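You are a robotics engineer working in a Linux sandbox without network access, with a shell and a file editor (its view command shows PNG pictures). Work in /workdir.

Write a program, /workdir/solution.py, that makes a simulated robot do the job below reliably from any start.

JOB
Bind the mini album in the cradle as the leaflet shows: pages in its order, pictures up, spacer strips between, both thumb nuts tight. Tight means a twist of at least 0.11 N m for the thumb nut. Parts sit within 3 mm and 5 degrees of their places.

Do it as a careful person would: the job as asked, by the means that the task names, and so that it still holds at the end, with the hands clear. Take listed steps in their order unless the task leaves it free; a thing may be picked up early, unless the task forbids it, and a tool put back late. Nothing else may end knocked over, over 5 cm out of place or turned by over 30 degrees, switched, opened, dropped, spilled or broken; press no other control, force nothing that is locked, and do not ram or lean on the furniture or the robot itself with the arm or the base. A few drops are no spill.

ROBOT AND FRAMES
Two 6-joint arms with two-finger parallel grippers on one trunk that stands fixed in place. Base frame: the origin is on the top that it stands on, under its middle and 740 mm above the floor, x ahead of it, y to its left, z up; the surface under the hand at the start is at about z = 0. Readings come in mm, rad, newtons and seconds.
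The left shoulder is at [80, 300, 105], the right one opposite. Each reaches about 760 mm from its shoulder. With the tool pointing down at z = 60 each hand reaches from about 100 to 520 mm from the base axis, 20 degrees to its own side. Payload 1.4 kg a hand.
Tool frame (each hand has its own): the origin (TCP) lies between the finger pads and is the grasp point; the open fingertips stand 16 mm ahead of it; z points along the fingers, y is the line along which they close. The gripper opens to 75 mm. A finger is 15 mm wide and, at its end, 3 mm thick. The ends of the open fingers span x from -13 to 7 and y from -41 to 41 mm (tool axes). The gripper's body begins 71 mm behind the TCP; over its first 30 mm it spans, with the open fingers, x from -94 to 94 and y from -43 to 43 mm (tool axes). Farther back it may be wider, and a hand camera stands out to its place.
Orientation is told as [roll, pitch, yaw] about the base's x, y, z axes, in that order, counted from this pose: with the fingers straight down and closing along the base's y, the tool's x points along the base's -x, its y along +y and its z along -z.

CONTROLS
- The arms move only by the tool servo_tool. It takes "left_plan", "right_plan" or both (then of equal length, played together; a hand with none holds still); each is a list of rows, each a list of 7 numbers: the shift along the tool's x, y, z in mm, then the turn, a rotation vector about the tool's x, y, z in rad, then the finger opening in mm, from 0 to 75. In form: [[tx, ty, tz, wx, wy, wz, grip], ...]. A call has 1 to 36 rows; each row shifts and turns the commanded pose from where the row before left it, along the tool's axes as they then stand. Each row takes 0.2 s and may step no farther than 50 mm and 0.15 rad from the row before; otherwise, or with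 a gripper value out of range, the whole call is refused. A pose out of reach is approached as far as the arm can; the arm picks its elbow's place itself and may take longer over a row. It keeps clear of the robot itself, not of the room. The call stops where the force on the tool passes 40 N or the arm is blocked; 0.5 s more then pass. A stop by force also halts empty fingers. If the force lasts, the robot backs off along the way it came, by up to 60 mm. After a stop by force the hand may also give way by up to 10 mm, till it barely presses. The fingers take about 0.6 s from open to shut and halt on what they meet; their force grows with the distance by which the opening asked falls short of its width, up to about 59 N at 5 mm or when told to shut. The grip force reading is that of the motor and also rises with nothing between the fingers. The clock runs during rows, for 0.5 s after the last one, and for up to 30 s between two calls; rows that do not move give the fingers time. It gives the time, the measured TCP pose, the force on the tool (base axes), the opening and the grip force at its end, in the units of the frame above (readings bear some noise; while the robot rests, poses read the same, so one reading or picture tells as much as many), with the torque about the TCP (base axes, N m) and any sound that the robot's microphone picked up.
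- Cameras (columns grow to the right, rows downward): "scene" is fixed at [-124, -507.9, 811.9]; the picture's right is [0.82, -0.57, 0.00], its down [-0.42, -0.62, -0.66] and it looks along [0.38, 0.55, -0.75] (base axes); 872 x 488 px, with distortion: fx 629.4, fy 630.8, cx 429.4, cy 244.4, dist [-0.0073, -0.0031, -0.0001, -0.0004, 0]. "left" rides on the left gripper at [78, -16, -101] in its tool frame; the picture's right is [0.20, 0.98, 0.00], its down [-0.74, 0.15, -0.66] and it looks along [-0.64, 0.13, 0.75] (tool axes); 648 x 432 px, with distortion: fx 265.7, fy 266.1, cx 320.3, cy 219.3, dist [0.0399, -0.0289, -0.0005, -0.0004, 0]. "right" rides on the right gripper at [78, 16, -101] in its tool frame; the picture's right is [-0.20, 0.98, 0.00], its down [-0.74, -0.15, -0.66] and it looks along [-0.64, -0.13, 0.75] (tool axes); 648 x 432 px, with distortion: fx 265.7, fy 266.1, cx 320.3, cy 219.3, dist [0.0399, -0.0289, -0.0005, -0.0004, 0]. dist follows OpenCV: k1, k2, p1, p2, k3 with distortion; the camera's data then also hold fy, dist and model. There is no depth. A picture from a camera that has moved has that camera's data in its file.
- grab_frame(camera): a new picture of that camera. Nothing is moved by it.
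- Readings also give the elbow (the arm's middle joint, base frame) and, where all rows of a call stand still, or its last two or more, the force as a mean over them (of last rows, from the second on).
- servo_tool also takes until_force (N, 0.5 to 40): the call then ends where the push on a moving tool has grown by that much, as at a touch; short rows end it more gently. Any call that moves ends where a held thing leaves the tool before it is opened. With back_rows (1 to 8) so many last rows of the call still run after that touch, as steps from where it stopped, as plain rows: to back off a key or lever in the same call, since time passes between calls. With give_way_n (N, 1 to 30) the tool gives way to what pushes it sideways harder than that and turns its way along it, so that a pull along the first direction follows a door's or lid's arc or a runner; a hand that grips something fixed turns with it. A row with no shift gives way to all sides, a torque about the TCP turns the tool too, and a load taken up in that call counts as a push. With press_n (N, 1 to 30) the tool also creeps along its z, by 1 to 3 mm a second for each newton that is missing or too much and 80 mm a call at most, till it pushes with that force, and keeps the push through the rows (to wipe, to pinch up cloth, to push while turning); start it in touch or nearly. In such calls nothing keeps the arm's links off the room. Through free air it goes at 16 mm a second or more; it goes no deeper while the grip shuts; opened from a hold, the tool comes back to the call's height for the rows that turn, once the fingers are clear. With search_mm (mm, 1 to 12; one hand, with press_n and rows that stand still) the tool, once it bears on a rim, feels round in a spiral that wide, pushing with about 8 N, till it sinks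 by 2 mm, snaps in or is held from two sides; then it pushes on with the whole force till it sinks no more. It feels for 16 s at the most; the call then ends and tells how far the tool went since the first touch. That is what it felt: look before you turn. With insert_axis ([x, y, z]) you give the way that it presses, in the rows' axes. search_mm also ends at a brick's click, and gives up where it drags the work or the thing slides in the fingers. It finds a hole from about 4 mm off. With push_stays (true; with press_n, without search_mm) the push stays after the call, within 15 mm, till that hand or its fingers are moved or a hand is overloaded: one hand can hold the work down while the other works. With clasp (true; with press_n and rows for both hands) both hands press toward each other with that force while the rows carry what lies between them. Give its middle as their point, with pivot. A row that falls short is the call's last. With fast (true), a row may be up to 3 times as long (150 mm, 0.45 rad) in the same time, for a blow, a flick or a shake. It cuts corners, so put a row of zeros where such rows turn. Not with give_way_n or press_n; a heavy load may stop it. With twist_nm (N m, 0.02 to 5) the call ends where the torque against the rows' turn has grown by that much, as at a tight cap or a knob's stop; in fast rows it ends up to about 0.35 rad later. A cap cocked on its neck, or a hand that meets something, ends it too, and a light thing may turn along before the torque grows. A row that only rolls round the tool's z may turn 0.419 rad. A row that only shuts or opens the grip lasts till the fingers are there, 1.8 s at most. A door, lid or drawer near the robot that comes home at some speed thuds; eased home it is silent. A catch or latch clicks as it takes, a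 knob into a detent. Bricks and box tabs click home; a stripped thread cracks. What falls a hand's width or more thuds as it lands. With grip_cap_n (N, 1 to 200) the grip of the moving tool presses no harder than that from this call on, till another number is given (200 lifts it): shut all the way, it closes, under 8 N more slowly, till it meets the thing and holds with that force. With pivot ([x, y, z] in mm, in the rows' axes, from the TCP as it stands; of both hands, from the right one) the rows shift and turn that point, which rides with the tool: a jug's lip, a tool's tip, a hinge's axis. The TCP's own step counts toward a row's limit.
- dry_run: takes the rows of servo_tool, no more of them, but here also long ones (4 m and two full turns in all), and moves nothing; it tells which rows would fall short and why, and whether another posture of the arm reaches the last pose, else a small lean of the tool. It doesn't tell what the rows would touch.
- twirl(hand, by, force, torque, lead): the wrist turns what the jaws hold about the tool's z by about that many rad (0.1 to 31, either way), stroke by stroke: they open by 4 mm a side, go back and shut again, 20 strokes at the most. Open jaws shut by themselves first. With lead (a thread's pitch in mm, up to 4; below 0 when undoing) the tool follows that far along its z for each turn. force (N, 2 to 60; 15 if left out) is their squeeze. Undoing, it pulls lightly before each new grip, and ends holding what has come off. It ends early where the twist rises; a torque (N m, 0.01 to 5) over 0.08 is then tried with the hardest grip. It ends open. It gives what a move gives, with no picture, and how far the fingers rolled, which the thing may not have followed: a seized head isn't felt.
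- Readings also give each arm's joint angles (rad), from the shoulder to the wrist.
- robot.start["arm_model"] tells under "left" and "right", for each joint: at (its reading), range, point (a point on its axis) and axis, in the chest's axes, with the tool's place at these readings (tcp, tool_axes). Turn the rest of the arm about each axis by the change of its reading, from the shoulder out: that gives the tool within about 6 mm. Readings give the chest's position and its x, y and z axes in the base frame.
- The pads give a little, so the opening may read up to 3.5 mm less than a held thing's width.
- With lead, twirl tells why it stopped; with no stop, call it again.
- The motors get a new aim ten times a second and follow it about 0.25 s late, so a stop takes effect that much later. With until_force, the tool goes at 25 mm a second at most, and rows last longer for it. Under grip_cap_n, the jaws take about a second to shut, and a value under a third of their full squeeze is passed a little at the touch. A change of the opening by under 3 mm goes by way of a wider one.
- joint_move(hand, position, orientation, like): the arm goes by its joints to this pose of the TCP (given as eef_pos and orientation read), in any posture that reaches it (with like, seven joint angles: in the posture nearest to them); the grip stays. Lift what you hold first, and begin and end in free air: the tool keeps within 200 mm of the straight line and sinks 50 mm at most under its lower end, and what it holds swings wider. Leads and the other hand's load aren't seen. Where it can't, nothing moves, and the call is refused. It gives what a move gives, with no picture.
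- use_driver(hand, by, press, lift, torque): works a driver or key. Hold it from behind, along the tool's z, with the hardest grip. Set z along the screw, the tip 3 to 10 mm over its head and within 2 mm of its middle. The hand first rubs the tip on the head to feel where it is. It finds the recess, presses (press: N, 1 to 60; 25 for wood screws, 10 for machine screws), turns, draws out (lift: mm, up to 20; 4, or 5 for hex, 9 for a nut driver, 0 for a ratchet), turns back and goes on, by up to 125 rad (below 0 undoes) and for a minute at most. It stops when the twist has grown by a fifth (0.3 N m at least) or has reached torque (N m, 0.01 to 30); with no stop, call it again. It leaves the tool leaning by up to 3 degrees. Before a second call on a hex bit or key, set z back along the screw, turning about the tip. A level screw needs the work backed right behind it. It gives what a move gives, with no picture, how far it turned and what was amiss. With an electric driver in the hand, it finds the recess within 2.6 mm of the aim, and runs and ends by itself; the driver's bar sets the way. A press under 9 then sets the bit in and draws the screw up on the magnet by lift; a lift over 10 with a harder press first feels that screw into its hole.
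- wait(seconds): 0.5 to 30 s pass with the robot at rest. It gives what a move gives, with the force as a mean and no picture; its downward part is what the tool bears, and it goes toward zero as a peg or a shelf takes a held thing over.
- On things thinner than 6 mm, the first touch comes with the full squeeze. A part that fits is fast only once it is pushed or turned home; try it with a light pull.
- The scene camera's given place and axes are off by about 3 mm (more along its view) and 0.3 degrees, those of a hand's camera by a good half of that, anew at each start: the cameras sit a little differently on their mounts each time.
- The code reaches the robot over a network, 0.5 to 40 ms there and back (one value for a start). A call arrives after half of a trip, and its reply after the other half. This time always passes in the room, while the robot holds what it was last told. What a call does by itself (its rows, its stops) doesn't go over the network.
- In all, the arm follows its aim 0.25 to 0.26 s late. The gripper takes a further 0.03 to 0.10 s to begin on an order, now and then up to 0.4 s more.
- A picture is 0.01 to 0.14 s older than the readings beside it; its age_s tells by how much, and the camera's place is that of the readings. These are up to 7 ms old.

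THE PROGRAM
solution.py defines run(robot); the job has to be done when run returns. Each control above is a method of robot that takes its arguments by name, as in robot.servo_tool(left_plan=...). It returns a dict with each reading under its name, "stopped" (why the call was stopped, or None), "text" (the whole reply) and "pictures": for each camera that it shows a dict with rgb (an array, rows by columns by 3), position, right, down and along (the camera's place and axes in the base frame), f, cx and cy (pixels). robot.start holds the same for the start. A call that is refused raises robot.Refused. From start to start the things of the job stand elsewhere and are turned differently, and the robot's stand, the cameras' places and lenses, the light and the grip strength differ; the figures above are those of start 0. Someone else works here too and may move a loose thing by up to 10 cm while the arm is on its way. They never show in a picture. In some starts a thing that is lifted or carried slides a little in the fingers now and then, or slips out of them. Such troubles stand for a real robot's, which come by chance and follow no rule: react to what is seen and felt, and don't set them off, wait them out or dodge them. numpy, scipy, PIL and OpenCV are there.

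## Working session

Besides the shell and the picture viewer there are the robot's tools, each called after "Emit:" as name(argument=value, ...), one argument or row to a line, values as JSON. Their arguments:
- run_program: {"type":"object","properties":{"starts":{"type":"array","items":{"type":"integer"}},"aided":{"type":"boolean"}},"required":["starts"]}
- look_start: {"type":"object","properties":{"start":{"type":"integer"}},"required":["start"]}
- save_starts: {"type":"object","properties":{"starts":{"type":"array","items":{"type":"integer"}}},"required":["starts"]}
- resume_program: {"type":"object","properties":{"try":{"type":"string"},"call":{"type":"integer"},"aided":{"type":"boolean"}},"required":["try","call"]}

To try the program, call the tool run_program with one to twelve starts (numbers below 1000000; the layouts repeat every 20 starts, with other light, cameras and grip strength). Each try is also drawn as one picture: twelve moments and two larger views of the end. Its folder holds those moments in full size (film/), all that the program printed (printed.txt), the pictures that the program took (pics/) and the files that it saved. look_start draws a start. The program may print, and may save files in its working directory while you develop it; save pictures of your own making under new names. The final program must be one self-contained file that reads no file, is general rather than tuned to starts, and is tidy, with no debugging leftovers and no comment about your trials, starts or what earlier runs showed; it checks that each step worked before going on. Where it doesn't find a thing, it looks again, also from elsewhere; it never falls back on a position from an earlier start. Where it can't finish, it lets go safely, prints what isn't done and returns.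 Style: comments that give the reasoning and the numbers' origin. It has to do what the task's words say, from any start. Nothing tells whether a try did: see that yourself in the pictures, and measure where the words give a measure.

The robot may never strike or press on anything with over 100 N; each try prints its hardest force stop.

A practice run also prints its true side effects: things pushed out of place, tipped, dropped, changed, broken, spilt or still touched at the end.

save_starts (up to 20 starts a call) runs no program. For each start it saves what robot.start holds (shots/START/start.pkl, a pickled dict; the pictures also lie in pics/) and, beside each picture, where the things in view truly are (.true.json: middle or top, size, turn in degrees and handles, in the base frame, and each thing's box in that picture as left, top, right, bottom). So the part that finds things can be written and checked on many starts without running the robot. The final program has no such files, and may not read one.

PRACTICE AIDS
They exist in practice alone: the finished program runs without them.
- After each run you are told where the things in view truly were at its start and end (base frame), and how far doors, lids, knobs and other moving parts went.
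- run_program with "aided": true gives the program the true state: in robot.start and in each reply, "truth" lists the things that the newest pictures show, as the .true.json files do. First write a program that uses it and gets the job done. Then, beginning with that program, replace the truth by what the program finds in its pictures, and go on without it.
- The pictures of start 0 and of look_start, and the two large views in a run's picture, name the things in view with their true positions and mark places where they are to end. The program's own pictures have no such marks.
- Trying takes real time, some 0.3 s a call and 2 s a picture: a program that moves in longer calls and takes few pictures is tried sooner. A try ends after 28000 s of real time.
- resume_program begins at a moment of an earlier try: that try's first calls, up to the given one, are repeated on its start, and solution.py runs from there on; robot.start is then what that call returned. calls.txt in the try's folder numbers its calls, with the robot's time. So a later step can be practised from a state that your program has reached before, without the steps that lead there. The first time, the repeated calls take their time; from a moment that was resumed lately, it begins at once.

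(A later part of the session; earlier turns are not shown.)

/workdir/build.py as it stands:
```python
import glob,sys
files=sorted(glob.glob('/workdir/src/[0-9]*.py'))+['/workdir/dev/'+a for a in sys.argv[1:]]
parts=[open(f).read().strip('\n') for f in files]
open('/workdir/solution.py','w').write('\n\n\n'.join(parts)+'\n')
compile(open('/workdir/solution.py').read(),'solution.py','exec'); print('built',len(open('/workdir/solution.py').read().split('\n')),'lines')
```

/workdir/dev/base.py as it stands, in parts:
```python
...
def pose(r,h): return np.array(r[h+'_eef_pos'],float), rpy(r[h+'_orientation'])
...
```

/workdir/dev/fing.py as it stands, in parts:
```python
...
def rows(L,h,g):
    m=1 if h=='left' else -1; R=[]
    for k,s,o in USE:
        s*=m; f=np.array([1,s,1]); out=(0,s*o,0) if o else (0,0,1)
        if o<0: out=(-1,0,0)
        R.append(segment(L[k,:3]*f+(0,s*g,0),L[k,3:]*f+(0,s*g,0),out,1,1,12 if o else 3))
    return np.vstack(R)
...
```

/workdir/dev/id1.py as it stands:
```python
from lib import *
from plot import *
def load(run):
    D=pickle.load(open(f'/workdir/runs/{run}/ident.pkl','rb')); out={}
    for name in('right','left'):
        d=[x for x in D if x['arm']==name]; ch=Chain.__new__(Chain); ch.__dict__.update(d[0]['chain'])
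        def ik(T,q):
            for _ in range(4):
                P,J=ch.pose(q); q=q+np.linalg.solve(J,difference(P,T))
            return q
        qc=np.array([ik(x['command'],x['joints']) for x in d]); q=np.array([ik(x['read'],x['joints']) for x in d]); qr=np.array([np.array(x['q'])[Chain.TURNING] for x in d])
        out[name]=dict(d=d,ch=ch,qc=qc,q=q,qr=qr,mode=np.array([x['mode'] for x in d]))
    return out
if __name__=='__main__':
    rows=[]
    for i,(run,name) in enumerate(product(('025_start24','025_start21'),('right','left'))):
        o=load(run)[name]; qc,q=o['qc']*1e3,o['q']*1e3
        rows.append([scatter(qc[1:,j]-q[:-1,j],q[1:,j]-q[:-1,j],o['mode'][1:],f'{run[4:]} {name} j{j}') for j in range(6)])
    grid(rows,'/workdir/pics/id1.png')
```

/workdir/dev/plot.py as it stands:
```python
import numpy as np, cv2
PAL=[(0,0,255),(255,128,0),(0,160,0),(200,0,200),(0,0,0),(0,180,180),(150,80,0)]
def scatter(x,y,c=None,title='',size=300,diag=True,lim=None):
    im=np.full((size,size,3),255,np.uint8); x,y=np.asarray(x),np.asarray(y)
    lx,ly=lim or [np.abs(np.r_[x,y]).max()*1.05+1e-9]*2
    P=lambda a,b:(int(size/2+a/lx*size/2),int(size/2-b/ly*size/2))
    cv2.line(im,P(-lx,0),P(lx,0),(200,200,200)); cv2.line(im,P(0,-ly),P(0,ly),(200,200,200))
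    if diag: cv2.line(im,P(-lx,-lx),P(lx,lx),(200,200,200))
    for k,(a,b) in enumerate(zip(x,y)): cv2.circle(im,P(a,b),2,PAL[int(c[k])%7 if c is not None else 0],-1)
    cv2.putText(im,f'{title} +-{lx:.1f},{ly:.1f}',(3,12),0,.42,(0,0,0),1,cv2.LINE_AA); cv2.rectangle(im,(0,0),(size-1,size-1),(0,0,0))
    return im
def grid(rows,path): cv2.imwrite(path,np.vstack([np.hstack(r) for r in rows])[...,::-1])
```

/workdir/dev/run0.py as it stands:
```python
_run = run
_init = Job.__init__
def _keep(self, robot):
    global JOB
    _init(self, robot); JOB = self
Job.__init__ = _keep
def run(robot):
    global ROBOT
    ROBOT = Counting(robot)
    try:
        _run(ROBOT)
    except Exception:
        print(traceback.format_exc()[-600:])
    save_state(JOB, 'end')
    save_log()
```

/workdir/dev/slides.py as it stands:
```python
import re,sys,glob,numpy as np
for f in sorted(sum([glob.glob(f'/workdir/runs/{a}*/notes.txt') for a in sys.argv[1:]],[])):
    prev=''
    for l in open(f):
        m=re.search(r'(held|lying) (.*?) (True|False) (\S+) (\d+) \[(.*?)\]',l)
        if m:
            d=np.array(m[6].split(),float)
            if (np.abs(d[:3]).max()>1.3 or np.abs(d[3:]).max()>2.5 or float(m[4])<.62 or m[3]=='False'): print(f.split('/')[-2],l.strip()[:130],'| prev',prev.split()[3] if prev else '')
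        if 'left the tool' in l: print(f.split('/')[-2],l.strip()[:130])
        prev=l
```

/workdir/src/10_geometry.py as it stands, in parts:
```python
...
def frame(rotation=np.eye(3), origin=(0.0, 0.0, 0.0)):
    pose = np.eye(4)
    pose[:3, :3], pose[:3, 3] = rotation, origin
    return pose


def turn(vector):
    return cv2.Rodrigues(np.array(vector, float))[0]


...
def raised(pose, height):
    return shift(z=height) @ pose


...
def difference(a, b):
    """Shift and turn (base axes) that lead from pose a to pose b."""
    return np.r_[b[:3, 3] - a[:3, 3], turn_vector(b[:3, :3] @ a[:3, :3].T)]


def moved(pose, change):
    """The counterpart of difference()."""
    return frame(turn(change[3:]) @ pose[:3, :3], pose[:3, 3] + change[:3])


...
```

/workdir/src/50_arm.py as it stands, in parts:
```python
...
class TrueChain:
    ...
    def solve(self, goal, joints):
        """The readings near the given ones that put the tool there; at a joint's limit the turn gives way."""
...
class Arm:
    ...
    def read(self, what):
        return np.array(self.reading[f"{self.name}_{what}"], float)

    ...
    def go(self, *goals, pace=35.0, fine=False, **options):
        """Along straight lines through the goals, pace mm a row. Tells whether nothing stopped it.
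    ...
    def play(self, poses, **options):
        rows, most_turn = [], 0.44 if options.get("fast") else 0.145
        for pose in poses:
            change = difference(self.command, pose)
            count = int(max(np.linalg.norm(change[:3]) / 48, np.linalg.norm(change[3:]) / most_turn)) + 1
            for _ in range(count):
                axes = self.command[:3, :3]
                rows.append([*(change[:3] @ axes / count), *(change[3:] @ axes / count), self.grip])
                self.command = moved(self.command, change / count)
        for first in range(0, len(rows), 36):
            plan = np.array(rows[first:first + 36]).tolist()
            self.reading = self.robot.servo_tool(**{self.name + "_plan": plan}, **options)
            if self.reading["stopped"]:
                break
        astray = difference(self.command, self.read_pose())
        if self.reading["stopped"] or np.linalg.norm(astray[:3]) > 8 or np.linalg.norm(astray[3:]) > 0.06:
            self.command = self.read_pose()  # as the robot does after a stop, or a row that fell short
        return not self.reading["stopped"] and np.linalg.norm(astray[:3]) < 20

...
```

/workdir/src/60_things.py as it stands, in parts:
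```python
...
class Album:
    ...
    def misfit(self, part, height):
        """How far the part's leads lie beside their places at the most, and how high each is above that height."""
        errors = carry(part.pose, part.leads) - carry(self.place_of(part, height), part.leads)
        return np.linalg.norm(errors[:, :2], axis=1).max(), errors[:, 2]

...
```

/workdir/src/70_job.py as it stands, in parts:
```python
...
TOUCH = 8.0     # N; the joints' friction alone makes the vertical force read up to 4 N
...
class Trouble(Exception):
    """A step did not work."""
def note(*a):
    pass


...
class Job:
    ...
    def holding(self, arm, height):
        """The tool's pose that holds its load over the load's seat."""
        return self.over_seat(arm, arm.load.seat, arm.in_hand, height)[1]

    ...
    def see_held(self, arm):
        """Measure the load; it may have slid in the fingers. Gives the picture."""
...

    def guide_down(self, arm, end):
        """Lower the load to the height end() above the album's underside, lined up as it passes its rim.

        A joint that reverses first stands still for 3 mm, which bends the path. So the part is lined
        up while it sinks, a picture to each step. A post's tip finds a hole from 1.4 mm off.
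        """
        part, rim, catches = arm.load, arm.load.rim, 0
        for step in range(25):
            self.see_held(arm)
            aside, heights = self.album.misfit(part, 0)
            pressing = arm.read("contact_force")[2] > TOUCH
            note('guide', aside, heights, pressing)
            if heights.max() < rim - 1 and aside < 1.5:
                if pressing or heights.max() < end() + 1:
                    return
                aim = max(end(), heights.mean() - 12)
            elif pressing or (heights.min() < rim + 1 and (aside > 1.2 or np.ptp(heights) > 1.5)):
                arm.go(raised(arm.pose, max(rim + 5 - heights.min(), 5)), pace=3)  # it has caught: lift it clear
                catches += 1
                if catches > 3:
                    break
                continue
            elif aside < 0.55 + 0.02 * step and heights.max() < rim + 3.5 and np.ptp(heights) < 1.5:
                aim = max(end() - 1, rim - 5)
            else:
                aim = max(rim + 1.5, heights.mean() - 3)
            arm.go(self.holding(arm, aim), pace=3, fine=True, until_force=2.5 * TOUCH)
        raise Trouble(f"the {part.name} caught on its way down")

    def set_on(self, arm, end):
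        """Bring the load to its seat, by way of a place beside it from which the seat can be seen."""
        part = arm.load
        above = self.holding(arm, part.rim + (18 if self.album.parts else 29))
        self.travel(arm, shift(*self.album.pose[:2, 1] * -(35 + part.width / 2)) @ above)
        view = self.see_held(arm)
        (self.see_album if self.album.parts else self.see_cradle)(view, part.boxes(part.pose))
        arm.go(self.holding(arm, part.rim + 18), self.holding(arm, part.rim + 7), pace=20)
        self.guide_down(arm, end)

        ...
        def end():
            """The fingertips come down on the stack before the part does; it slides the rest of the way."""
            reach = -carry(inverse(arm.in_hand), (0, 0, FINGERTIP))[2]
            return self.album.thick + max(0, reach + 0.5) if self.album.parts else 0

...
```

View /workdir/pics/id4.png

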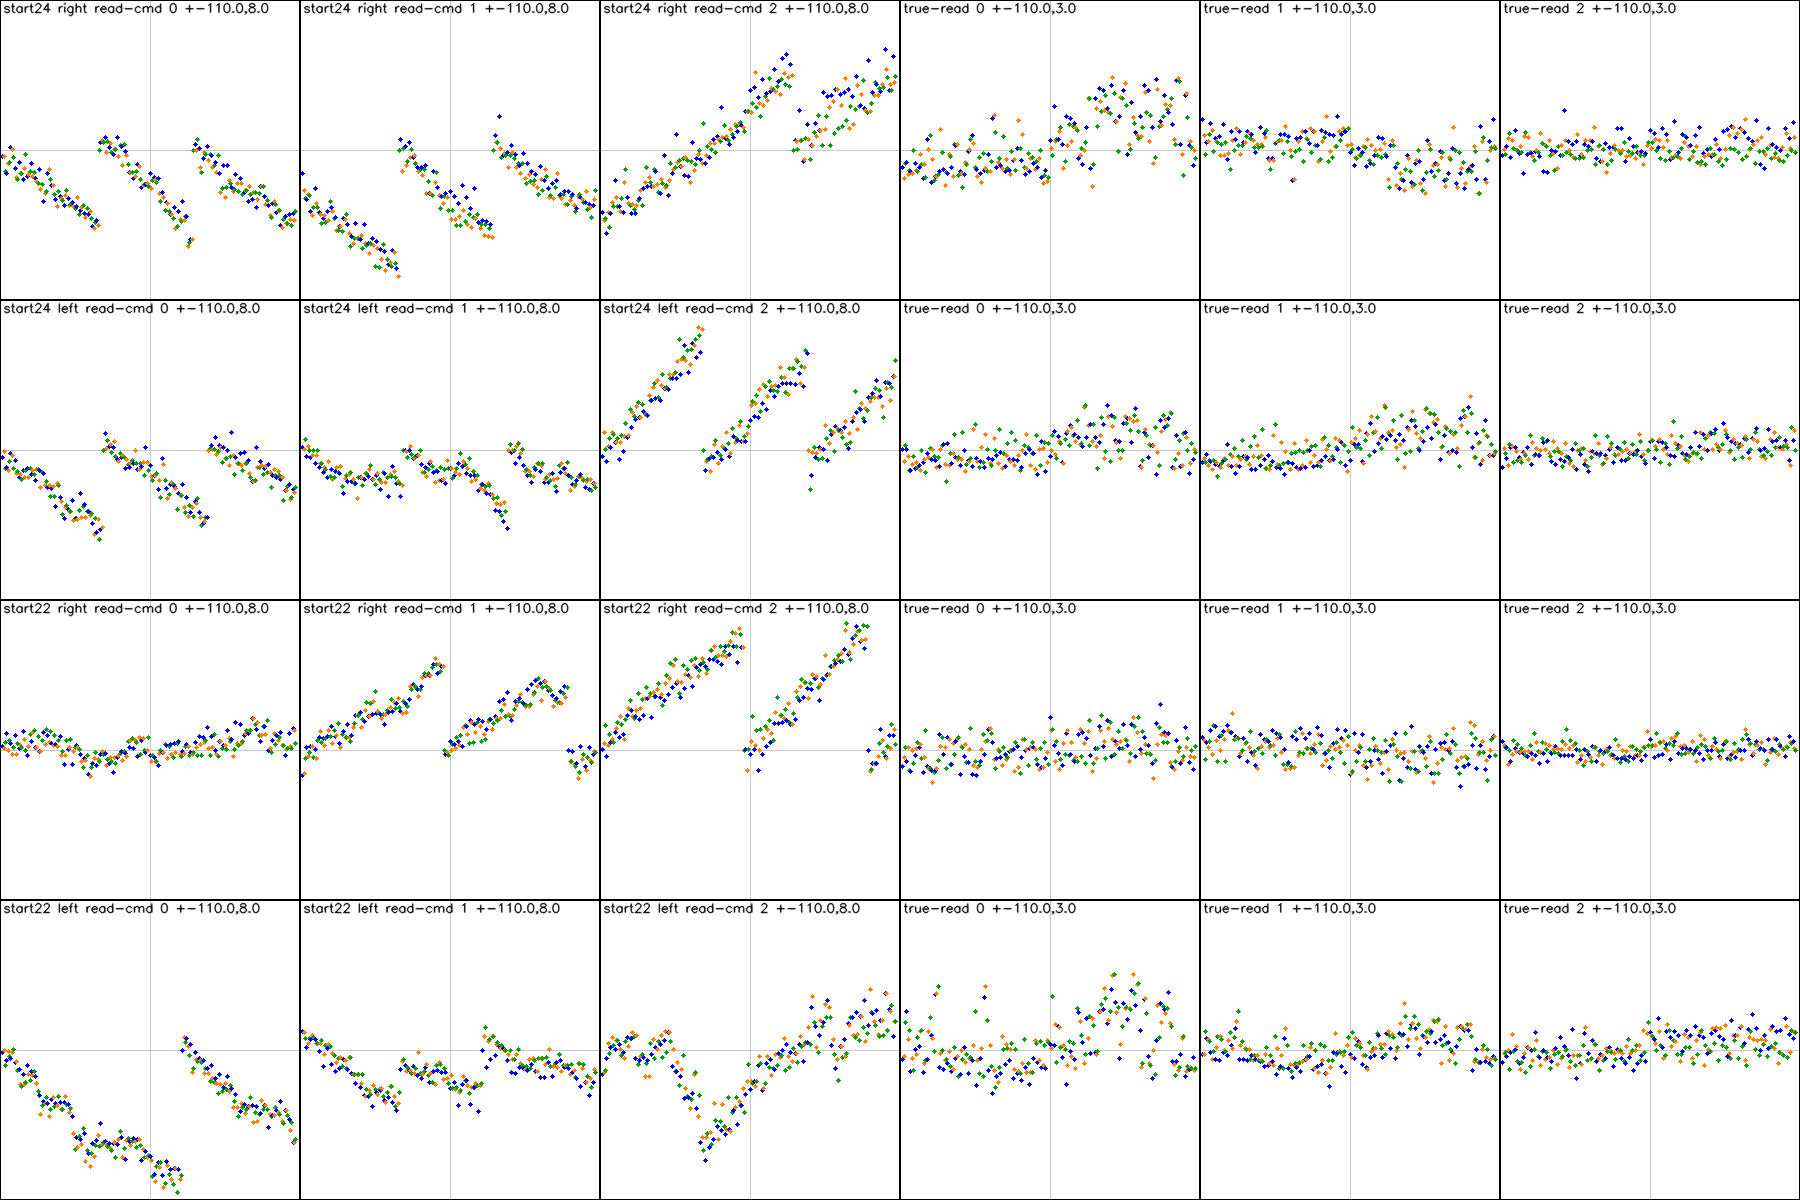

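```bash
cd /workdir/dev; cat > id5.py <<'E'
from id1 import *
for run,name in product(('026_start24','026_start22'),('right','left')):
    o=load(run)[name]; d=o['d']; ch=o['ch']
    res={}
    for dm,dr in ((9,9),(1,9),(1,3),(1,4),(2,4),(1,2),(2,3)):
        true=d[2]['command'].copy(); mine=true.copy(); E=[]
        for k in range(3,len(d)):
            x=d[k]; mode=x['mode']; ph=x['phase']
            goal=d[k-ph]['command']
            if any(np.allclose(d[i]['command'],d[i]['read']) for i in range(k-ph-1,k-ph+3)):
                if ph==2: E.append(np.full(6,np.nan))
                mine=x['command'].copy(); true=mine.copy(); continue
            if ph==0:
                J=ch.pose(d[k-1]['joints'])[1]; up=np.linalg.solve(J,[0,0,1,0,0,0]); sign=np.where(np.abs(up)>4e-4,np.sign(up),1)
                back=sign*np.maximum(np.abs(5*up),np.array([8,14,14,14,14,14])*1e-3); at=lambda s: moved(goal,J@(back*s))
                poses=[[at(s) for s in ss] for ss in ((1,1,0),(1,1,.75,.5,.25,0),(1.5,1.5,1,.6,.3,.15,.07,0,0),(1,-.8,.65,-.5,.4,-.3,.2,-.1,0),(1,1,-.5,-.5,.3,.3,0))]+[[raised(goal,5),raised(goal,5),raised(goal,2.5),goal]]
                poses=poses[mode]
            else: poses=[raised(goal,-2.5*ph+1.25),raised(goal,-2.5*ph)]
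            for p in poses:
                c=difference(mine,p); A=mine[:3,:3]; row=np.r_[np.round(c[:3]@A,dm),np.round(c[3:]@A,dr)]; mine=p
                true=true@frame(turn(row[3:]),row[:3])
            if ph==2: E.append(difference(true,x['read']))
        E=np.array(E)*[1,1,1,1e3,1e3,1e3]
        print(run,name,dm,dr,np.sqrt(np.nanmean((E[6:]-E[:-6])**2,0)))
E
python id5.py
```

```text
026_start24 right 9 9 [1.78 2.01 1.43 3.6  2.79 4.  ]
026_start24 right 1 9 [0.58 0.91 1.08 3.6  2.79 4.  ]
026_start24 right 1 3 [0.58 0.92 1.08 5.87 5.6  5.1 ]
026_start24 right 1 4 [0.58 0.91 1.08 3.64 2.75 4.02]
026_start24 right 2 4 [1.81 2.03 1.5  3.64 2.75 4.02]
026_start24 right 1 2 [ 0.64  0.71  1.22 62.94 54.88 45.01]
026_start24 right 2 3 [1.79 2.05 1.5  5.87 5.6  5.1 ]
026_start24 left 9 9 [1.6  1.12 2.46 3.75 3.33 3.87]
026_start24 left 1 9 [0.59 0.56 0.73 3.75 3.33 3.87]
026_start24 left 1 3 [0.59 0.55 0.73 3.69 5.3  6.81]
026_start24 left 1 4 [0.59 0.56 0.73 3.66 3.32 3.85]
026_start24 left 2 4 [1.59 1.1  2.52 3.66 3.32 3.85]
026_start24 left 1 2 [ 0.59  0.55  0.72 74.6  21.9  57.58]
026_start24 left 2 3 [1.59 1.09 2.52 3.69 5.3  6.81]
026_start22 right 9 9 [0.74 1.7  2.45 3.01 3.02 4.11]
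026_start22 right 1 9 [0.52 0.66 0.72 3.01 3.02 4.11]
026_start22 right 1 3 [ 0.51  0.66  0.72  6.38  6.78 11.24]
026_start22 right 1 4 [0.52 0.66 0.72 3.27 2.99 3.87]
026_start22 right 2 4 [0.74 1.68 2.47 3.27 2.99 3.87]
026_start22 right 1 2 [ 0.51  0.77  0.76 74.32 16.68 55.15]
026_start22 right 2 3 [ 0.74  1.68  2.47  6.38  6.78 11.24]
026_start22 left 9 9 [2.12 1.09 1.61 5.6  7.37 5.9 ]
026_start22 left 1 9 [1.18 0.92 3.41 5.6  7.37 5.9 ]
026_start22 left 1 3 [ 1.17  0.91  3.41  7.92  8.21 10.65]
026_start22 left 1 4 [1.18 0.92 3.41 5.8  7.33 5.97]
026_start22 left 2 4 [2.15 1.1  1.6  5.8  7.33 5.97]
026_start22 left 1 2 [ 1.27  0.89  3.4  62.05 56.79 52.13]
026_start22 left 2 3 [ 2.16  1.09  1.6   7.92  8.21 10.65]
```

```bash
cd /workdir; python - <<'E'
p='src/50_arm.py'; s=open(p).read()
old=s[s.index("            for _ in range(count):\n                axes"):s.index("        for first in range(0, len(rows), 36)")]
new='''            for left in range(count, 0, -1):
                change = difference(self.command, pose).reshape(2, 3) @ self.command[:3, :3] / left
                step, swing = change[0].round(1), change[1].round(4)  # the robot rounds them so
                rows.append([*step, *swing, self.grip])
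                self.command = self.command @ frame(turn(swing), step)
'''
s=s.replace(old,new)
open(p,'w').write(s)
p='src/70_job.py'; s=open(p).read()
old=s[s.index("    def guide_down"):s.index("    def set_on")]
new='''    def line_up(self, arm):
        """Bring the load to 2.5 mm above its rim, by way of a point above that.

        A joint that reverses first stands still for some 0.015 rad, which bends the path by up to
        3 mm. So the joints arrive on their way down, and a smaller tilt than that is left as it is.
        """
        here, rim = arm.pose, arm.load.rim
        change = difference(here, self.holding(arm, rim + 2.5))
        if np.linalg.norm(change[3:5]) < 0.012:
            change[3:5] = 0
        goal = moved(here, change)
        lift = rim + 3 - self.album.misfit(arm.load, 0)[1].min()
        way = [raised(here, lift)] if lift > 2.5 else []
        arm.go(*way, raised(goal, 6), goal, pace=3, fine=True)

    def guide_down(self, arm, end):
        """Lower the load to the height end() above the album's underside, lined up as it passes its rim.

        A post's tip finds a hole from 1.4 mm off, and each move errs by about 0.35 mm.
        """
        part, rim, catches = arm.load, arm.load.rim, 0
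        for step in range(25):
            self.see_held(arm)
            aside, heights = self.album.misfit(part, 0)
            pressing = arm.read("contact_force")[2] > TOUCH
            note('guide', aside, heights, pressing)
            if heights.max() < rim - 1 and aside < 1.8:
                if pressing or heights.max() < end() + 1:
                    return
                goal = self.holding(arm, max(end(), heights.mean() - 12))
            elif not pressing and aside < 0.55 + 0.03 * step and heights.max() < rim + 5 and np.ptp(heights) < 2:
                goal = raised(arm.pose, max(end(), rim - 5) - heights.mean())
            else:
                catches += pressing or heights.min() < rim - 1
                if catches > 4:
                    break
                self.line_up(arm)
                continue
            arm.go(goal, pace=3, fine=True, until_force=2.5 * TOUCH)
        raise Trouble(f"the {part.name} caught on its way down")

'''
s=s.replace(old,new)
s=s.replace('''        arm.go(self.holding(arm, part.rim + 18), self.holding(arm, part.rim + 7), pace=20)
''','''        arm.go(self.holding(arm, part.rim + 18), self.holding(arm, part.rim + 8), pace=20)
''')
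open(p,'w').write(s)
E
python build.py hooks.py run0.py
```

```text
built 1744 lines
```

Emit:
run_program(
  starts=[20,21,22,23,24,25],
  aided=true,
)

```text
start 20: the program ran to its end; ended at 646 s after 490 calls; force stops 0; side effects: none; picture: runs/027_start20/film.png
truly, at the start (base frame, mm): binding cradle middle [230.0, 20.0, 23.0], turned -90.0 degrees; post cover middle [225.0, -295.0, 42.0], turned -90.0 degrees; spacer strip middle [182.0, -145.0, 22.0], turned -89.0 degrees; album page middle [335.0, 181.0, 23.0], turned -87.0 degrees; spacer strip middle [236.0, -145.0, 22.0], turned -92.0 degrees; album page middle [225.0, 331.0, 23.0], turned -89.0 degrees; spacer strip middle [290.0, -145.0, 22.0], turned -90.0 degrees; album page middle [335.0, 331.0, 23.0], turned -91.0 degrees; spacer strip middle [344.0, -145.0, 22.0], turned -88.0 degrees; album page middle [225.0, 181.0, 23.0], turned -93.0 degrees; spacer strip middle [398.0, -145.0, 22.0], turned -91.0 degrees; patterned cover middle [335.0, -295.0, 22.0], turned -92.0 degrees; thumb nut middle [360.0, 55.0, 14.0], turned 90.0 degrees; thumb nut middle [351.0, -30.0, 14.0], turned -4.0 degrees; drying rest middle [280.0, 335.0, 14.0], turned -90.0 degrees; drying rest middle [280.0, -295.0, 14.0], turned -90.0 degrees
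truly, at the end (base frame, mm): binding cradle middle [230.0, 20.0, 23.0], turned -90.0 degrees; post cover middle [229.0, 21.0, 54.0], turned -90.0 degrees; spacer strip middle [249.0, 21.0, 44.0], turned -90.0 degrees; album page middle [230.0, 16.0, 42.0], turned -90.0 degrees; spacer strip middle [249.0, 21.0, 50.0], turned -91.0 degrees; album page middle [230.0, 16.0, 48.0], turned -91.0 degrees; spacer strip middle [249.0, 20.0, 37.0], turned -90.0 degrees; album page middle [230.0, 16.0, 55.0], turned -91.0 degrees; spacer strip middle [248.0, 21.0, 57.0], turned -91.0 degrees; album page middle [229.0, 17.0, 61.0], turned -91.0 degrees; patterned cover middle [229.0, 22.0, 66.0], turned -91.0 degrees; thumb nut middle [360.0, 55.0, 14.0], turned 90.0 degrees; thumb nut middle [248.0, -14.0, 76.0], turned 123.0 degrees; drying rest middle [280.0, 335.0, 14.0], turned -90.0 degrees; drying rest middle [280.0, -295.0, 14.0], turned -90.0 degrees; drying rest middle [280.0, 185.0, 14.0], turned -90.0 degrees
Trouble: the thumb nut is not on its post.
Trouble: the thumb nut is not on its post.
Trouble: the thumb nut is not on its post.
Trouble: the thumb nut is not on its post.
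Trouble: the thumb nut is not on its post.
Stopped: 5 attempts at the thumb nut have failed.
Not done: thumb nut, thumb nut.

start 21: the program ran to its end; ended at 702 s after 500 calls; force stops 0; side effects: none; picture: runs/027_start21/film.png
truly, at the start (base frame, mm): binding cradle middle [248.0, 68.0, 23.0], turned 171.0 degrees; post cover middle [225.0, -245.0, 42.0], turned -90.0 degrees; spacer strip middle [182.0, -95.0, 22.0], turned -89.0 degrees; album page middle [335.0, 231.0, 23.0], turned -87.0 degrees; spacer strip middle [236.0, -95.0, 22.0], turned -92.0 degrees; album page middle [225.0, 381.0, 23.0], turned -89.0 degrees; spacer strip middle [290.0, -95.0, 22.0], turned -90.0 degrees; album page middle [335.0, 381.0, 23.0], turned -91.0 degrees; spacer strip middle [344.0, -95.0, 22.0], turned -88.0 degrees; album page middle [225.0, 231.0, 23.0], turned -93.0 degrees; spacer strip middle [398.0, -95.0, 22.0], turned -91.0 degrees; patterned cover middle [335.0, -245.0, 22.0], turned -92.0 degrees; thumb nut middle [360.0, 105.0, 14.0], turned 90.0 degrees; thumb nut middle [360.0, 35.0, 14.0], turned 90.0 degrees; drying rest middle [280.0, -245.0, 14.0], turned -90.0 degrees; drying rest middle [280.0, 235.0, 14.0], turned -90.0 degrees
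truly, at the end (base frame, mm): binding cradle middle [248.0, 68.0, 23.0], turned 171.0 degrees; post cover middle [248.0, 67.0, 54.0], turned -9.0 degrees; album page middle [253.0, 66.0, 42.0], turned -8.0 degrees; album page middle [254.0, 66.0, 48.0], turned -8.0 degrees; album page middle [254.0, 66.0, 55.0], turned -9.0 degrees; album page middle [253.0, 66.0, 61.0], turned -9.0 degrees; patterned cover middle [249.0, 67.0, 66.0], turned -9.0 degrees; thumb nut middle [286.0, 81.0, 74.0], turned 93.0 degrees; thumb nut middle [217.0, 91.0, 74.0], turned 104.0 degrees; drying rest middle [280.0, 385.0, 14.0], turned -90.0 degrees; drying rest middle [280.0, -245.0, 14.0], turned -90.0 degrees; drying rest middle [280.0, 235.0, 14.0], turned -90.0 degrees; drying rest middle [290.0, -95.0, 14.0], turned -90.0 degrees; napkin middle [208.0, -682.0, 23.0], its own corners [[228.0, -654.0, 2.0], [259.0, -723.0, 20.0], [283.0, -735.0, 47.0], [115.0, -749.0, 0.0]], 27% lying open; project board middle [290.0, 70.0, 4.0], turned -90.0 degrees; pen pot middle [595.0, -485.0, 49.0], turned 90.0 degrees
The album is bound and both nuts are tight.

start 22: the program ran to its end; ended at 687 s after 523 calls; force stops 1, the hardest at 45 N; side effects: none; picture: runs/027_start22/film.png
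truly, at the start (base frame, mm): binding cradle middle [230.0, -80.0, 23.0], turned -90.0 degrees; post cover middle [225.0, -395.0, 42.0], turned -90.0 degrees; spacer strip middle [182.0, -245.0, 22.0], turned -89.0 degrees; album page middle [335.0, 81.0, 23.0], turned -87.0 degrees; spacer strip middle [236.0, -245.0, 22.0], turned -92.0 degrees; album page middle [225.0, 231.0, 23.0], turned -89.0 degrees; spacer strip middle [290.0, -245.0, 22.0], turned -90.0 degrees; album page middle [335.0, 231.0, 23.0], turned -91.0 degrees; spacer strip middle [344.0, -245.0, 22.0], turned -88.0 degrees; album page middle [225.0, 81.0, 23.0], turned -93.0 degrees; spacer strip middle [398.0, -245.0, 22.0], turned -91.0 degrees; patterned cover middle [335.0, -395.0, 22.0], turned -92.0 degrees; thumb nut middle [351.0, -28.0, 14.0], turned 14.0 degrees; thumb nut middle [367.0, -130.0, 14.0], turned -36.0 degrees; drying rest middle [290.0, -245.0, 14.0], turned -90.0 degrees; drying rest middle [280.0, 235.0, 14.0], turned -90.0 degrees
truly, at the end (base frame, mm): binding cradle middle [230.0, -80.0, 23.0], turned -90.0 degrees; post cover middle [378.0, 2.0, 36.0], turned -152.0 degrees; spacer strip middle [387.0, -15.0, 34.0], turned -152.0 degrees; album page middle [373.0, 2.0, 24.0], turned -152.0 degrees; spacer strip middle [386.0, -13.0, 21.0], turned -152.0 degrees; album page middle [373.0, 0.0, 30.0], turned -152.0 degrees; spacer strip middle [385.0, -11.0, 15.0], turned 28.0 degrees; album page middle [374.0, 0.0, 36.0], turned -152.0 degrees; spacer strip middle [387.0, -13.0, 28.0], turned -152.0 degrees; album page middle [375.0, -2.0, 43.0], turned -152.0 degrees; spacer strip middle [387.0, -16.0, 40.0], turned 28.0 degrees; patterned cover middle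 [379.0, -1.0, 47.0], turned -152.0 degrees; thumb nut middle [358.0, -36.0, 57.0], turned 16.0 degrees; thumb nut middle [367.0, -130.0, 14.0], turned -36.0 degrees; drying rest middle [280.0, -395.0, 14.0], turned -90.0 degrees; drying rest middle [290.0, -245.0, 14.0], turned -90.0 degrees
Trouble: the right arm did not get through: None.
Trouble: the right arm did not get through: None.
Trouble: the right arm did not get through: None.
Trouble: the right arm did not get through: None.
Trouble: the right arm did not get through: None.
Trouble: the thumb nut caught on its way down.
Trouble: the album is no longer where it was.
Trouble: the album is no longer where it was.
Trouble: the album is no longer where it was.
Trouble: the album is no longer where it was.
Stopped: 5 attempts at the thumb nut have failed.
Not done: thumb nut, thumb nut.

start 23: the program ran to its end; ended at 754 s after 551 calls; force stops 0; side effects: none; picture: runs/027_start23/film.png
truly, at the start (base frame, mm): binding cradle middle [280.0, 20.0, 23.0], turned -90.0 degrees; post cover middle [275.0, -295.0, 42.0], turned -90.0 degrees; spacer strip middle [232.0, -145.0, 22.0], turned -89.0 degrees; album page middle [385.0, 181.0, 23.0], turned -87.0 degrees; spacer strip middle [286.0, -145.0, 22.0], turned -92.0 degrees; album page middle [275.0, 331.0, 23.0], turned -89.0 degrees; spacer strip middle [340.0, -145.0, 22.0], turned -90.0 degrees; album page middle [385.0, 331.0, 23.0], turned -91.0 degrees; spacer strip middle [394.0, -145.0, 22.0], turned -88.0 degrees; album page middle [275.0, 181.0, 23.0], turned -93.0 degrees; spacer strip middle [448.0, -145.0, 22.0], turned -91.0 degrees; patterned cover middle [385.0, -295.0, 22.0], turned -92.0 degrees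; thumb nut middle [410.0, 55.0, 14.0], turned 90.0 degrees; thumb nut middle [410.0, -15.0, 14.0], turned 90.0 degrees; drying rest middle [330.0, -295.0, 14.0], turned -90.0 degrees; drying rest middle [330.0, 335.0, 14.0], turned -90.0 degrees
truly, at the end (base frame, mm): binding cradle middle [280.0, 20.0, 23.0], turned -90.0 degrees; post cover middle [280.0, 20.0, 54.0], turned -90.0 degrees; spacer strip middle [299.0, 20.0, 37.0], turned -90.0 degrees; album page middle [280.0, 15.0, 42.0], turned -90.0 degrees; spacer strip middle [298.0, 20.0, 56.0], turned -90.0 degrees; album page middle [280.0, 16.0, 48.0], turned -90.0 degrees; spacer strip middle [298.0, 21.0, 43.0], turned -89.0 degrees; album page middle [280.0, 15.0, 55.0], turned -90.0 degrees; spacer strip middle [299.0, 21.0, 50.0], turned 90.0 degrees; album page middle [279.0, 16.0, 61.0], turned -90.0 degrees; spacer strip middle [299.0, 20.0, 63.0], turned 90.0 degrees; patterned cover middle [280.0, 20.0, 66.0], turned -90.0 degrees; thumb nut middle [299.0, 55.0, 74.0], turned 86.0 degrees; thumb nut middle [299.0, -15.0, 74.0], turned 127.0 degrees; drying rest middle [330.0, 335.0, 14.0], turned -90.0 degrees; drying rest middle [330.0, -295.0, 14.0], turned -90.0 degrees
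The album is bound and both nuts are tight.

start 24: the program ran to its end; ended at 807 s after 624 calls; force stops 0; side effects: none; picture: runs/027_start24/film.png
truly, at the start (base frame, mm): binding cradle middle [280.0, 70.0, 23.0], turned -90.0 degrees; post cover middle [275.0, -245.0, 42.0], turned -90.0 degrees; spacer strip middle [232.0, -95.0, 22.0], turned -89.0 degrees; album page middle [385.0, 231.0, 23.0], turned -87.0 degrees; spacer strip middle [286.0, -95.0, 22.0], turned -92.0 degrees; album page middle [275.0, 381.0, 23.0], turned -89.0 degrees; spacer strip middle [340.0, -95.0, 22.0], turned -90.0 degrees; album page middle [385.0, 381.0, 23.0], turned -91.0 degrees; spacer strip middle [394.0, -95.0, 22.0], turned -88.0 degrees; album page middle [275.0, 231.0, 23.0], turned -93.0 degrees; spacer strip middle [448.0, -95.0, 22.0], turned -91.0 degrees; patterned cover middle [385.0, -245.0, 22.0], turned -92.0 degrees; thumb nut middle [410.0, 105.0, 14.0], turned 90.0 degrees; thumb nut middle [391.0, 34.0, 14.0], turned -76.0 degrees; drying rest middle [330.0, -245.0, 14.0], turned -90.0 degrees; drying rest middle [330.0, 235.0, 14.0], turned -90.0 degrees
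truly, at the end (base frame, mm): binding cradle middle [280.0, 70.0, 23.0], turned -90.0 degrees; post cover middle [280.0, 70.0, 54.0], turned -91.0 degrees; album page middle [281.0, 65.0, 42.0], turned -91.0 degrees; album page middle [281.0, 65.0, 48.0], turned -91.0 degrees; album page middle [281.0, 65.0, 55.0], turned -91.0 degrees; spacer strip middle [300.0, 69.0, 56.0], turned -91.0 degrees; album page middle [281.0, 66.0, 61.0], turned -91.0 degrees; patterned cover middle [280.0, 70.0, 66.0], turned -91.0 degrees; thumb nut middle [300.0, 105.0, 74.0], turned 104.0 degrees; thumb nut middle [299.0, 35.0, 74.0], turned -55.0 degrees; drying rest middle [330.0, 385.0, 14.0], turned -90.0 degrees; drying rest middle [330.0, -245.0, 14.0], turned -90.0 degrees; drying rest middle [330.0, 235.0, 14.0], turned -90.0 degrees; drying rest middle [340.0, -95.0, 14.0], turned -90.0 degrees; napkin middle [258.0, -682.0, 23.0], its own corners [[278.0, -654.0, 2.0], [309.0, -723.0, 20.0], [333.0, -735.0, 47.0], [165.0, -749.0, 0.0]], 27% lying open; project board middle [340.0, 70.0, 4.0], turned -90.0 degrees
Trouble: the patterned cover caught on its way down.
Trouble: the thumb nut is not in sight.
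The album is bound and both nuts are tight.

start 25: the program ran to its end; ended at 779 s after 606 calls; force stops 0; side effects: none; picture: runs/027_start25/film.png
truly, at the start (base frame, mm): binding cradle middle [280.0, 70.0, 23.0], turned -90.0 degrees; post cover middle [275.0, -245.0, 42.0], turned -90.0 degrees; spacer strip middle [232.0, -95.0, 22.0], turned -89.0 degrees; album page middle [385.0, 231.0, 23.0], turned -87.0 degrees; spacer strip middle [286.0, -95.0, 22.0], turned -92.0 degrees; album page middle [275.0, 381.0, 23.0], turned -89.0 degrees; spacer strip middle [340.0, -95.0, 22.0], turned -90.0 degrees; album page middle [385.0, 381.0, 23.0], turned -91.0 degrees; spacer strip middle [394.0, -95.0, 22.0], turned -88.0 degrees; album page middle [275.0, 231.0, 23.0], turned -93.0 degrees; spacer strip middle [448.0, -95.0, 22.0], turned -91.0 degrees; patterned cover middle [385.0, -245.0, 22.0], turned -92.0 degrees; thumb nut middle [410.0, 105.0, 14.0], turned 90.0 degrees; thumb nut middle [410.0, 35.0, 14.0], turned 90.0 degrees; drying rest middle [330.0, 235.0, 14.0], turned -90.0 degrees; drying rest middle [330.0, -245.0, 14.0], turned -90.0 degrees
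truly, at the end (base frame, mm): binding cradle middle [280.0, 70.0, 23.0], turned -90.0 degrees; post cover middle [280.0, 70.0, 54.0], turned -90.0 degrees; album page middle [280.0, 65.0, 42.0], turned -90.0 degrees; spacer strip middle [299.0, 70.0, 56.0], turned -91.0 degrees; album page middle [280.0, 66.0, 48.0], turned -90.0 degrees; spacer strip middle [299.0, 70.0, 50.0], turned -90.0 degrees; album page middle [280.0, 66.0, 55.0], turned -91.0 degrees; spacer strip middle [299.0, 71.0, 43.0], turned -90.0 degrees; album page middle [280.0, 65.0, 61.0], turned -91.0 degrees; patterned cover middle [280.0, 70.0, 66.0], turned -91.0 degrees; thumb nut middle [299.0, 35.0, 74.0], turned 88.0 degrees; thumb nut middle [299.0, 105.0, 74.0], turned 71.0 degrees; drying rest middle [330.0, 385.0, 14.0], turned -90.0 degrees; drying rest middle [330.0, -245.0, 14.0], turned -90.0 degrees; drying rest middle [330.0, 235.0, 14.0], turned -90.0 degrees; drying rest middle [340.0, -95.0, 14.0], turned -90.0 degrees
The album is bound and both nuts are tight.
```

```bash
cd /workdir; python dev/slides.py 027 | tail -12; n=$(grep -n "STATE.*thumb" runs/027_start20/notes.txt | head -1 | cut -d: -f1); tail -n +$n runs/027_start20/notes.txt | grep -v " true \|found\|album True" | cut -c1-170 | head -60
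```

```text
027_start20 #95 c219 268s held spacer strip True 0.95 73 [ 1.37 0.25 -1.57 -0.39 0.69 0.06] 19.40 [-0.8 -0.5 2.4] | prev held
027_start22 #42 c92 118s held red page True 0.95 191 [ 1.4 0.01 -0.52 0.2 0.55 0.07] 57.20 [-3.6 -6.4 -4.2] | prev shut
027_start22 #114 c269 358s held yellow page True 0.86 184 [-1.33 0.1 0.11 0.15 0.26 -0.08] 57.30 [-1.4 0.1 -3.4] | prev shut
027_start22 #140 c334 444s held blue page True 0.97 186 [-1.66 0.01 -2.41 0.07 -0.24 0.09] 57.30 [-1.8 -6.3 -2.7] | prev shut
027_start23 #33 c71 86s held spacer strip True 0.97 73 [ 1.27 0.18 -1.46 -0.24 0.49 0.13] 19.20 [3.1 4.1 1. ] | prev album
027_start23 #132 c305 347s held spacer strip True 0.97 73 [ 1.18 0.26 -1.41 -0.5 0.47 0.04] 19.30 [3.9 5.8 0.4] | prev held
027_start24 #68 c153 183s held green page True 0.91 197 [-0.46 0.03 3.31 0.43 -1.05 0.32] 57.10 [ 1. -1.7 2. ] | prev held
027_start24 #87 c194 220s held spacer strip True 0.86 71 [ 0.17 -0.61 -2.79 -0.31 -4.77 1.05] 19.10 [ 2.2 -4. 0.6] | prev guide
027_start25 #15 c32 57s held post cover True 0.87 284 [-0.18 -0.02 4.87 0.41 -2.22 -0.04] 59.30 [-0.3 -2.6 0.7] | prev held
027_start25 #26 c58 83s held spacer strip True 1.00 74 [-0.83 0.11 -2.29 -0.29 0.42 0.13] 19.40 [-2.3 5. -2.2] | prev shut
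027_start25 #88 c196 222s held spacer strip True 0.92 71 [-1.89 0.07 -3.57 0.04 -0.23 -0.14] 19.30 [-6.4 8.8 -2.9] | prev shut
#134 c310 365s STATE 310 thumb nut
#134 c310 365s PLAN thumb nut right 0.01 [-1. 0. 0.]
#135 c312 368s lying thumb nut True 0.98 66 [-0.02 -0.09 0.01 0. -0. 0. ]
#136 c314 371s lying thumb nut True 0.98 66 [-0.09 0.02 0.03 0. -0. 0. ]
#136 c314 371s grasp error [-0.35 0.7 -3.95]
#137 c316 372s lying thumb nut True 0.92 62 [ 0.04 -0.01 0.01 0. -0. -0. ]
#137 c316 372s grasp error [-0.64 0.27 0.17]
#137 c317 373s shut 18.80 27.1
#138 c319 374s held thumb nut True 0.90 29 [-0. 0.07 -0.84 0. 0. 0. ] 18.80 [ 1.9 -0.3 -2.6]
#139 c321 378s held thumb nut True 0.93 29 [-0. 0.05 0.01 0. 0. 0. ] 18.80 [1.9 5.6 0.8]
#140 c323 380s held thumb nut True 0.96 28 [-0. 0.03 0.1 0. 0. 0. ] 18.80 [-0.5 0.1 0.8]
#140 c323 380s guide 2.18 [52.9] False
#141 c325 381s held thumb nut True 0.96 28 [ 0. -0. -0.02 0. 0. 0. ] 18.80 [-1. -0.7 -0.4]
#141 c325 381s guide 0.96 [44.94] False
#142 c327 383s held thumb nut True 0.97 29 [-0. -0.02 -0.04 -0. 0. 0. ] 18.80 [0.3 2.5 1. ]
#142 c327 383s guide 0.63 [46.53] False
#143 c329 385s held thumb nut True 0.93 29 [-0. 0. -0. 0. 0. 0.] 18.80 [2.4 4. 0.9]
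#143 c329 385s guide 0.80 [46.14] False
#144 c331 387s held thumb nut True 0.90 29 [-0. 0. 0.01 0. 0. -0. ] 18.80 [1.9 2.2 1.1]
#144 c331 387s guide 0.88 [47.42] False
#145 c333 389s held thumb nut True 0.93 29 [-0. -0.02 -0.02 -0. 0. 0. ] 18.80 [1.9 3.2 1.8]
#145 c333 389s guide 0.62 [45.73] False
#146 c335 390s held thumb nut True 1.00 28 [-0. 0.03 -0.01 0. 0. -0. ] 18.80 [3. 4. 5.5]
#146 c335 390s guide 0.48 [43.06] False
#147 c337 391s held thumb nut True 0.97 29 [ 0. -0.02 0.01 -0. 0. -0. ] 18.80 [1.9 4.6 7.5]
#147 c337 391s guide 0.51 [43.04] False
#148 c339 392s held thumb nut True 1.00 29 [-0. 0.01 0.01 0. 0. -0. ] 18.80 [3.8 5.9 8.7]
#148 c339 392s guide 0.54 [43.01] True
#149 c341 394s held thumb nut True 1.00 28 [ 0. 0.01 -0. 0. 0. -0. ] 18.80 [0.1 1.3 1.2]
#149 c341 394s guide 0.13 [43.58] False
#150 c343 395s held thumb nut True 1.00 29 [ 0. -0.02 0.02 -0. 0. -0. ] 18.80 [0.6 0. 1.3]
#150 c343 395s guide 0.11 [43.3] False
#151 c345 396s held thumb nut True 1.00 28 [-0. 0.02 -0.03 0. 0. -0. ] 18.80 [-1.9 -3.8 1.9]
#151 c345 396s guide 0.27 [43.05] False
#152 c347 397s held thumb nut True 1.00 28 [-0. 0.02 0.02 0. 0. 0. ] 18.80 [0.9 0.9 7.3]
#152 c347 397s guide 0.28 [43.01] False
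#153 c349 398s held thumb nut True 1.00 28 [ 0. -0. -0.01 0. 0. 0. ] 18.80 [ 1.9 3.7 10.1]
#153 c349 398s guide 0.29 [42.98] True
#154 c355 414s nut True 0.94 66 [35.26 18.43 42.18] [35.9 18.62 79.5 ]
#155 c357 415s nut True 0.89 66 [35.29 18.37 42.22] [35.98 18.43 62.57]
#156 c359 416s nut True 0.94 66 [35.28 18.4 42.25] [35.34 18.61 61.4 ]
#156 c361 424s turned [-0.04 0.03 0.09] [0.5 0.1 2. ] -2.70
#157 c364 428s nut True 0.70 66 [35.24 18.47 41.34] [35.71 19.38 60.01]
#158 c366 429s nut True 0.85 66 [35.28 18.39 41.28] [35.7 19.33 59.98]
#158 c368 439s turned [0. 0.01 0.08] [3.5 4.3 3.4] -2.69
#159 c371 443s nut True 0.80 66 [35.27 18.41 40.43] [35.05 19.19 59.36]
#159 c373 454s turned [ 0.19 -0.06 0.06] [3.3 3.3 0.4] -2.70
#160 c376 458s nut True 0.86 66 [35.17 18.64 39.52] [34.86 19.19 57.38]
#161 c378 459s nut True 0.91 66 [35.2 18.58 39.32] [35.69 18.81 58.09]
#161 c380 469s turned [0.11 0.04 0.06] [3.5 3.3 1.3] -2.70
#162 c383 473s nut True 0.86 66 [35.18 18.63 38.81] [35.58 19.43 56.97]
#163 c385 474s nut True 0.91 66 [35.17 18.64 38.89] [35.18 18.37 57.38]
#163 c387 483s turned [-0.03 -0.05 0.05] [3. 3.6 2.4] -2.70
#164 c390 487s nut True 0.44 66 [35.08 18.84 37.45] [37.01 19.11 56.06]
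#164 c390 487s TROUBLE the thumb nut is not on its post
#170 c406 508s cradle 0.61 295 [-0.27 -0.76 -0.1 0.03 -0.05 -0.35]
#170 c406 508s left on album thumb nut 0.86 138 [-0.26 -0.24 -0.4 0.29 -0.37 0. ]
#171 c409 522s nut True 0.92 66 [35.11 18.76 37.53] [38.58 19.86 78.93]
#172 c411 523s nut True 0.59 66 [35.16 18.65 37.35] [34.76 17.37 57.3 ]
#173 c413 524s nut True 0.52 66 [35.14 18.69 37.4 ] [34.87 17.33 56.04]
```

```bash
cd /workdir; grep -n "TROUBLE\|STOP\|STATE\|TEXT" runs/027_start22/notes.txt | cut -c1-220 | head -40;  n=$(grep -n "STATE.*thumb" runs/027_start22/notes.txt | head -1 | cut -d: -f1); tail -n +$n runs/027_start22/notes.txt | grep -v " true \|found\|album True" | cut -c1-170 | head -50
```

```text
5:#10 c20 35s STATE 20 post cover
30:#22 c48 73s STATE 48 spacer strip
57:#35 c77 108s STATE 77 red page
72:#42 c93 120s TROUBLE the right arm did not get through: None
73:#42 c95 122s TROUBLE the right arm did not get through: None
92:#56 c128 174s STATE 128 spacer strip
121:#70 c159 203s STATE 159 green page
148:#83 c189 235s STATE 189 spacer strip
150:#83 c191 243s TROUBLE the right arm did not get through: None
154:#89 c209 280s TROUBLE the right arm did not get through: None
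187:#110 c259 344s STATE 259 yellow page
208:#120 c283 372s STATE 283 spacer strip
210:#120 c285 381s TROUBLE the right arm did not get through: None
233:#136 c325 435s STATE 325 blue page
254:#146 c348 457s STATE 348 spacer strip
275:#156 c371 487s STATE 371 patterned cover
300:#168 c398 511s STATE 398 thumb nut
349:#192 c447 549s TROUBLE the thumb nut caught on its way down
354:#199 c464 578s TROUBLE the album is no longer where it was
359:#206 c481 609s TROUBLE the album is no longer where it was
364:#213 c498 641s TROUBLE the album is no longer where it was
369:#220 c515 673s TROUBLE the album is no longer where it was
370:#220 c519 682s STOP servo_tool stopped in row 5 (right hand): the force on the tool passed its limit at 45 N (the readings are from after the stop); the commanded pose is now the measured one
371:#220 c523 688s STATE 523 end
#168 c398 511s STATE 398 thumb nut
#168 c398 511s PLAN thumb nut right 0.01 [-1. 0. 0.]
#169 c400 515s lying thumb nut True 0.94 66 [ 0.08 -0.17 0.01 -0. -0. 0. ]
#170 c402 517s lying thumb nut True 0.85 66 [-0.22 0.22 0. -0. -0. 0. ]
#170 c402 517s grasp error [ 0.21 -0.35 -5.51]
#171 c404 519s lying thumb nut True 0.88 57 [-0.07 -0.06 0.01 -0. -0. 0. ]
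#171 c404 519s grasp error [0.22 0.68 0.54]
#171 c405 520s shut 19.20 31.2
#172 c407 521s held thumb nut True 0.87 30 [-0. 0.07 -1.15 0. 0. 0. ] 19.20 [-0.3 0.8 -2.7]
#173 c409 525s held thumb nut True 0.87 30 [-0. 0.04 -0.05 0. 0. 0. ] 19.20 [1.9 4.1 0.7]
#174 c411 526s held thumb nut True 0.87 30 [-0. 0.04 0. 0. -0. 0. ] 19.20 [-1.4 -0.1 1.2]
#174 c411 526s guide 1.59 [51.61] False
#175 c413 528s held thumb nut True 0.86 29 [ 0. 0.02 -0.22 0. -0. -0. ] 19.20 [1.4 1. 1.7]
#175 c413 528s guide 0.63 [47.47] False
#176 c415 529s held thumb nut True 0.86 29 [ 0. 0.01 0.15 0. -0. -0. ] 19.20 [1. 2. 1.2]
#176 c415 529s guide 0.47 [45.93] False
#177 c417 530s held thumb nut True 0.86 29 [-0. -0.01 -0.09 -0. 0. 0. ] 19.20 [1. 1.7 3.8]
#177 c417 530s guide 0.35 [43.27] False
#178 c419 532s held thumb nut True 0.86 29 [-0. 0.01 0.04 0. 0. -0. ] 19.20 [1.8 2.9 7.5]
#178 c419 532s guide 0.37 [43.22] False
#179 c421 532s held thumb nut True 0.83 29 [ 0. -0.01 0.01 -0. 0. 0. ] 19.20 [ 1.6 3.4 12.7]
#179 c421 532s guide 0.41 [43.17] True
#180 c423 534s held thumb nut True 0.90 29 [ 0. -0. 0.02 -0. -0. -0. ] 19.20 [-0.5 -0.1 0.1]
#180 c423 534s guide 0.17 [43.52] False
#181 c425 535s held thumb nut True 0.87 30 [-0. 0.01 0.1 0. 0. 0. ] 19.20 [1.3 2.2 5.6]
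#181 c425 535s guide 0.21 [43.1] False
#182 c427 536s held thumb nut True 0.83 29 [-0. 0. -0.13 -0. 0. -0. ] 19.20 [ 1.4 3. 10.1]
#182 c427 536s guide 0.24 [43.18] True
#183 c429 538s held thumb nut True 0.86 29 [-0. 0.02 0.04 0. 0. -0. ] 19.20 [ 0. -0.1 0.1]
#183 c429 538s guide 0.11 [43.45] False
#184 c431 539s held thumb nut True 0.83 29 [ 0. 0. -0. -0. -0. 0.] 19.20 [2.9 3.1 5.8]
#184 c431 539s guide 0.04 [43.18] False
#185 c433 540s held thumb nut True 0.86 29 [-0. -0. -0.02 -0. 0. 0. ] 19.20 [2.9 2.9 8.8]
#185 c433 540s guide 0.02 [43.19] True
#186 c435 542s held thumb nut True 0.86 29 [ 0. 0. -0.02 -0. -0. -0. ] 19.20 [-0.3 0.4 1. ]
#186 c435 542s guide 0.23 [44.39] False
#187 c437 543s held thumb nut True 0.90 29 [ 0. -0. 0.05 -0. -0. 0. ] 19.20 [1.7 2. 7. ]
#187 c437 543s guide 0.20 [43.16] False
#188 c439 544s held thumb nut True 0.83 29 [-0. -0. -0.07 -0. 0. -0. ] 19.20 [1.4 3.1 9.2]
#188 c439 544s guide 0.17 [43.2] True
#189 c441 546s held thumb nut True 0.86 29 [ 0. -0. 0.06 -0. -0. -0. ] 19.20 [ 0.3 1.2 -0.1]
#189 c441 546s guide 0.20 [43.68] False
#190 c443 547s held thumb nut True 0.90 29 [ 0. -0. -0.02 -0. -0. -0. ] 19.20 [0.3 2. 4.3]
#190 c443 547s guide 0.29 [43.2] False
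#191 c445 548s held thumb nut True 0.83 29 [ 0. -0.01 -0.01 -0. 0. 0. ] 19.20 [0. 1.6 6. ]
#191 c445 548s guide 0.28 [43.19] False
#192 c447 549s held thumb nut True 0.90 29 [-0. 0.01 0.01 0. -0. -0. ] 19.20 [ 1.9 3.9 13.1]
#192 c447 549s guide 0.27 [43.15] True
#192 c447 549s TROUBLE the thumb nut caught on its way down
#198 c461 567s cradle 0.39 279 [ 1.19 -0.04 -0.01 -0.03 -0. 0.23]
```

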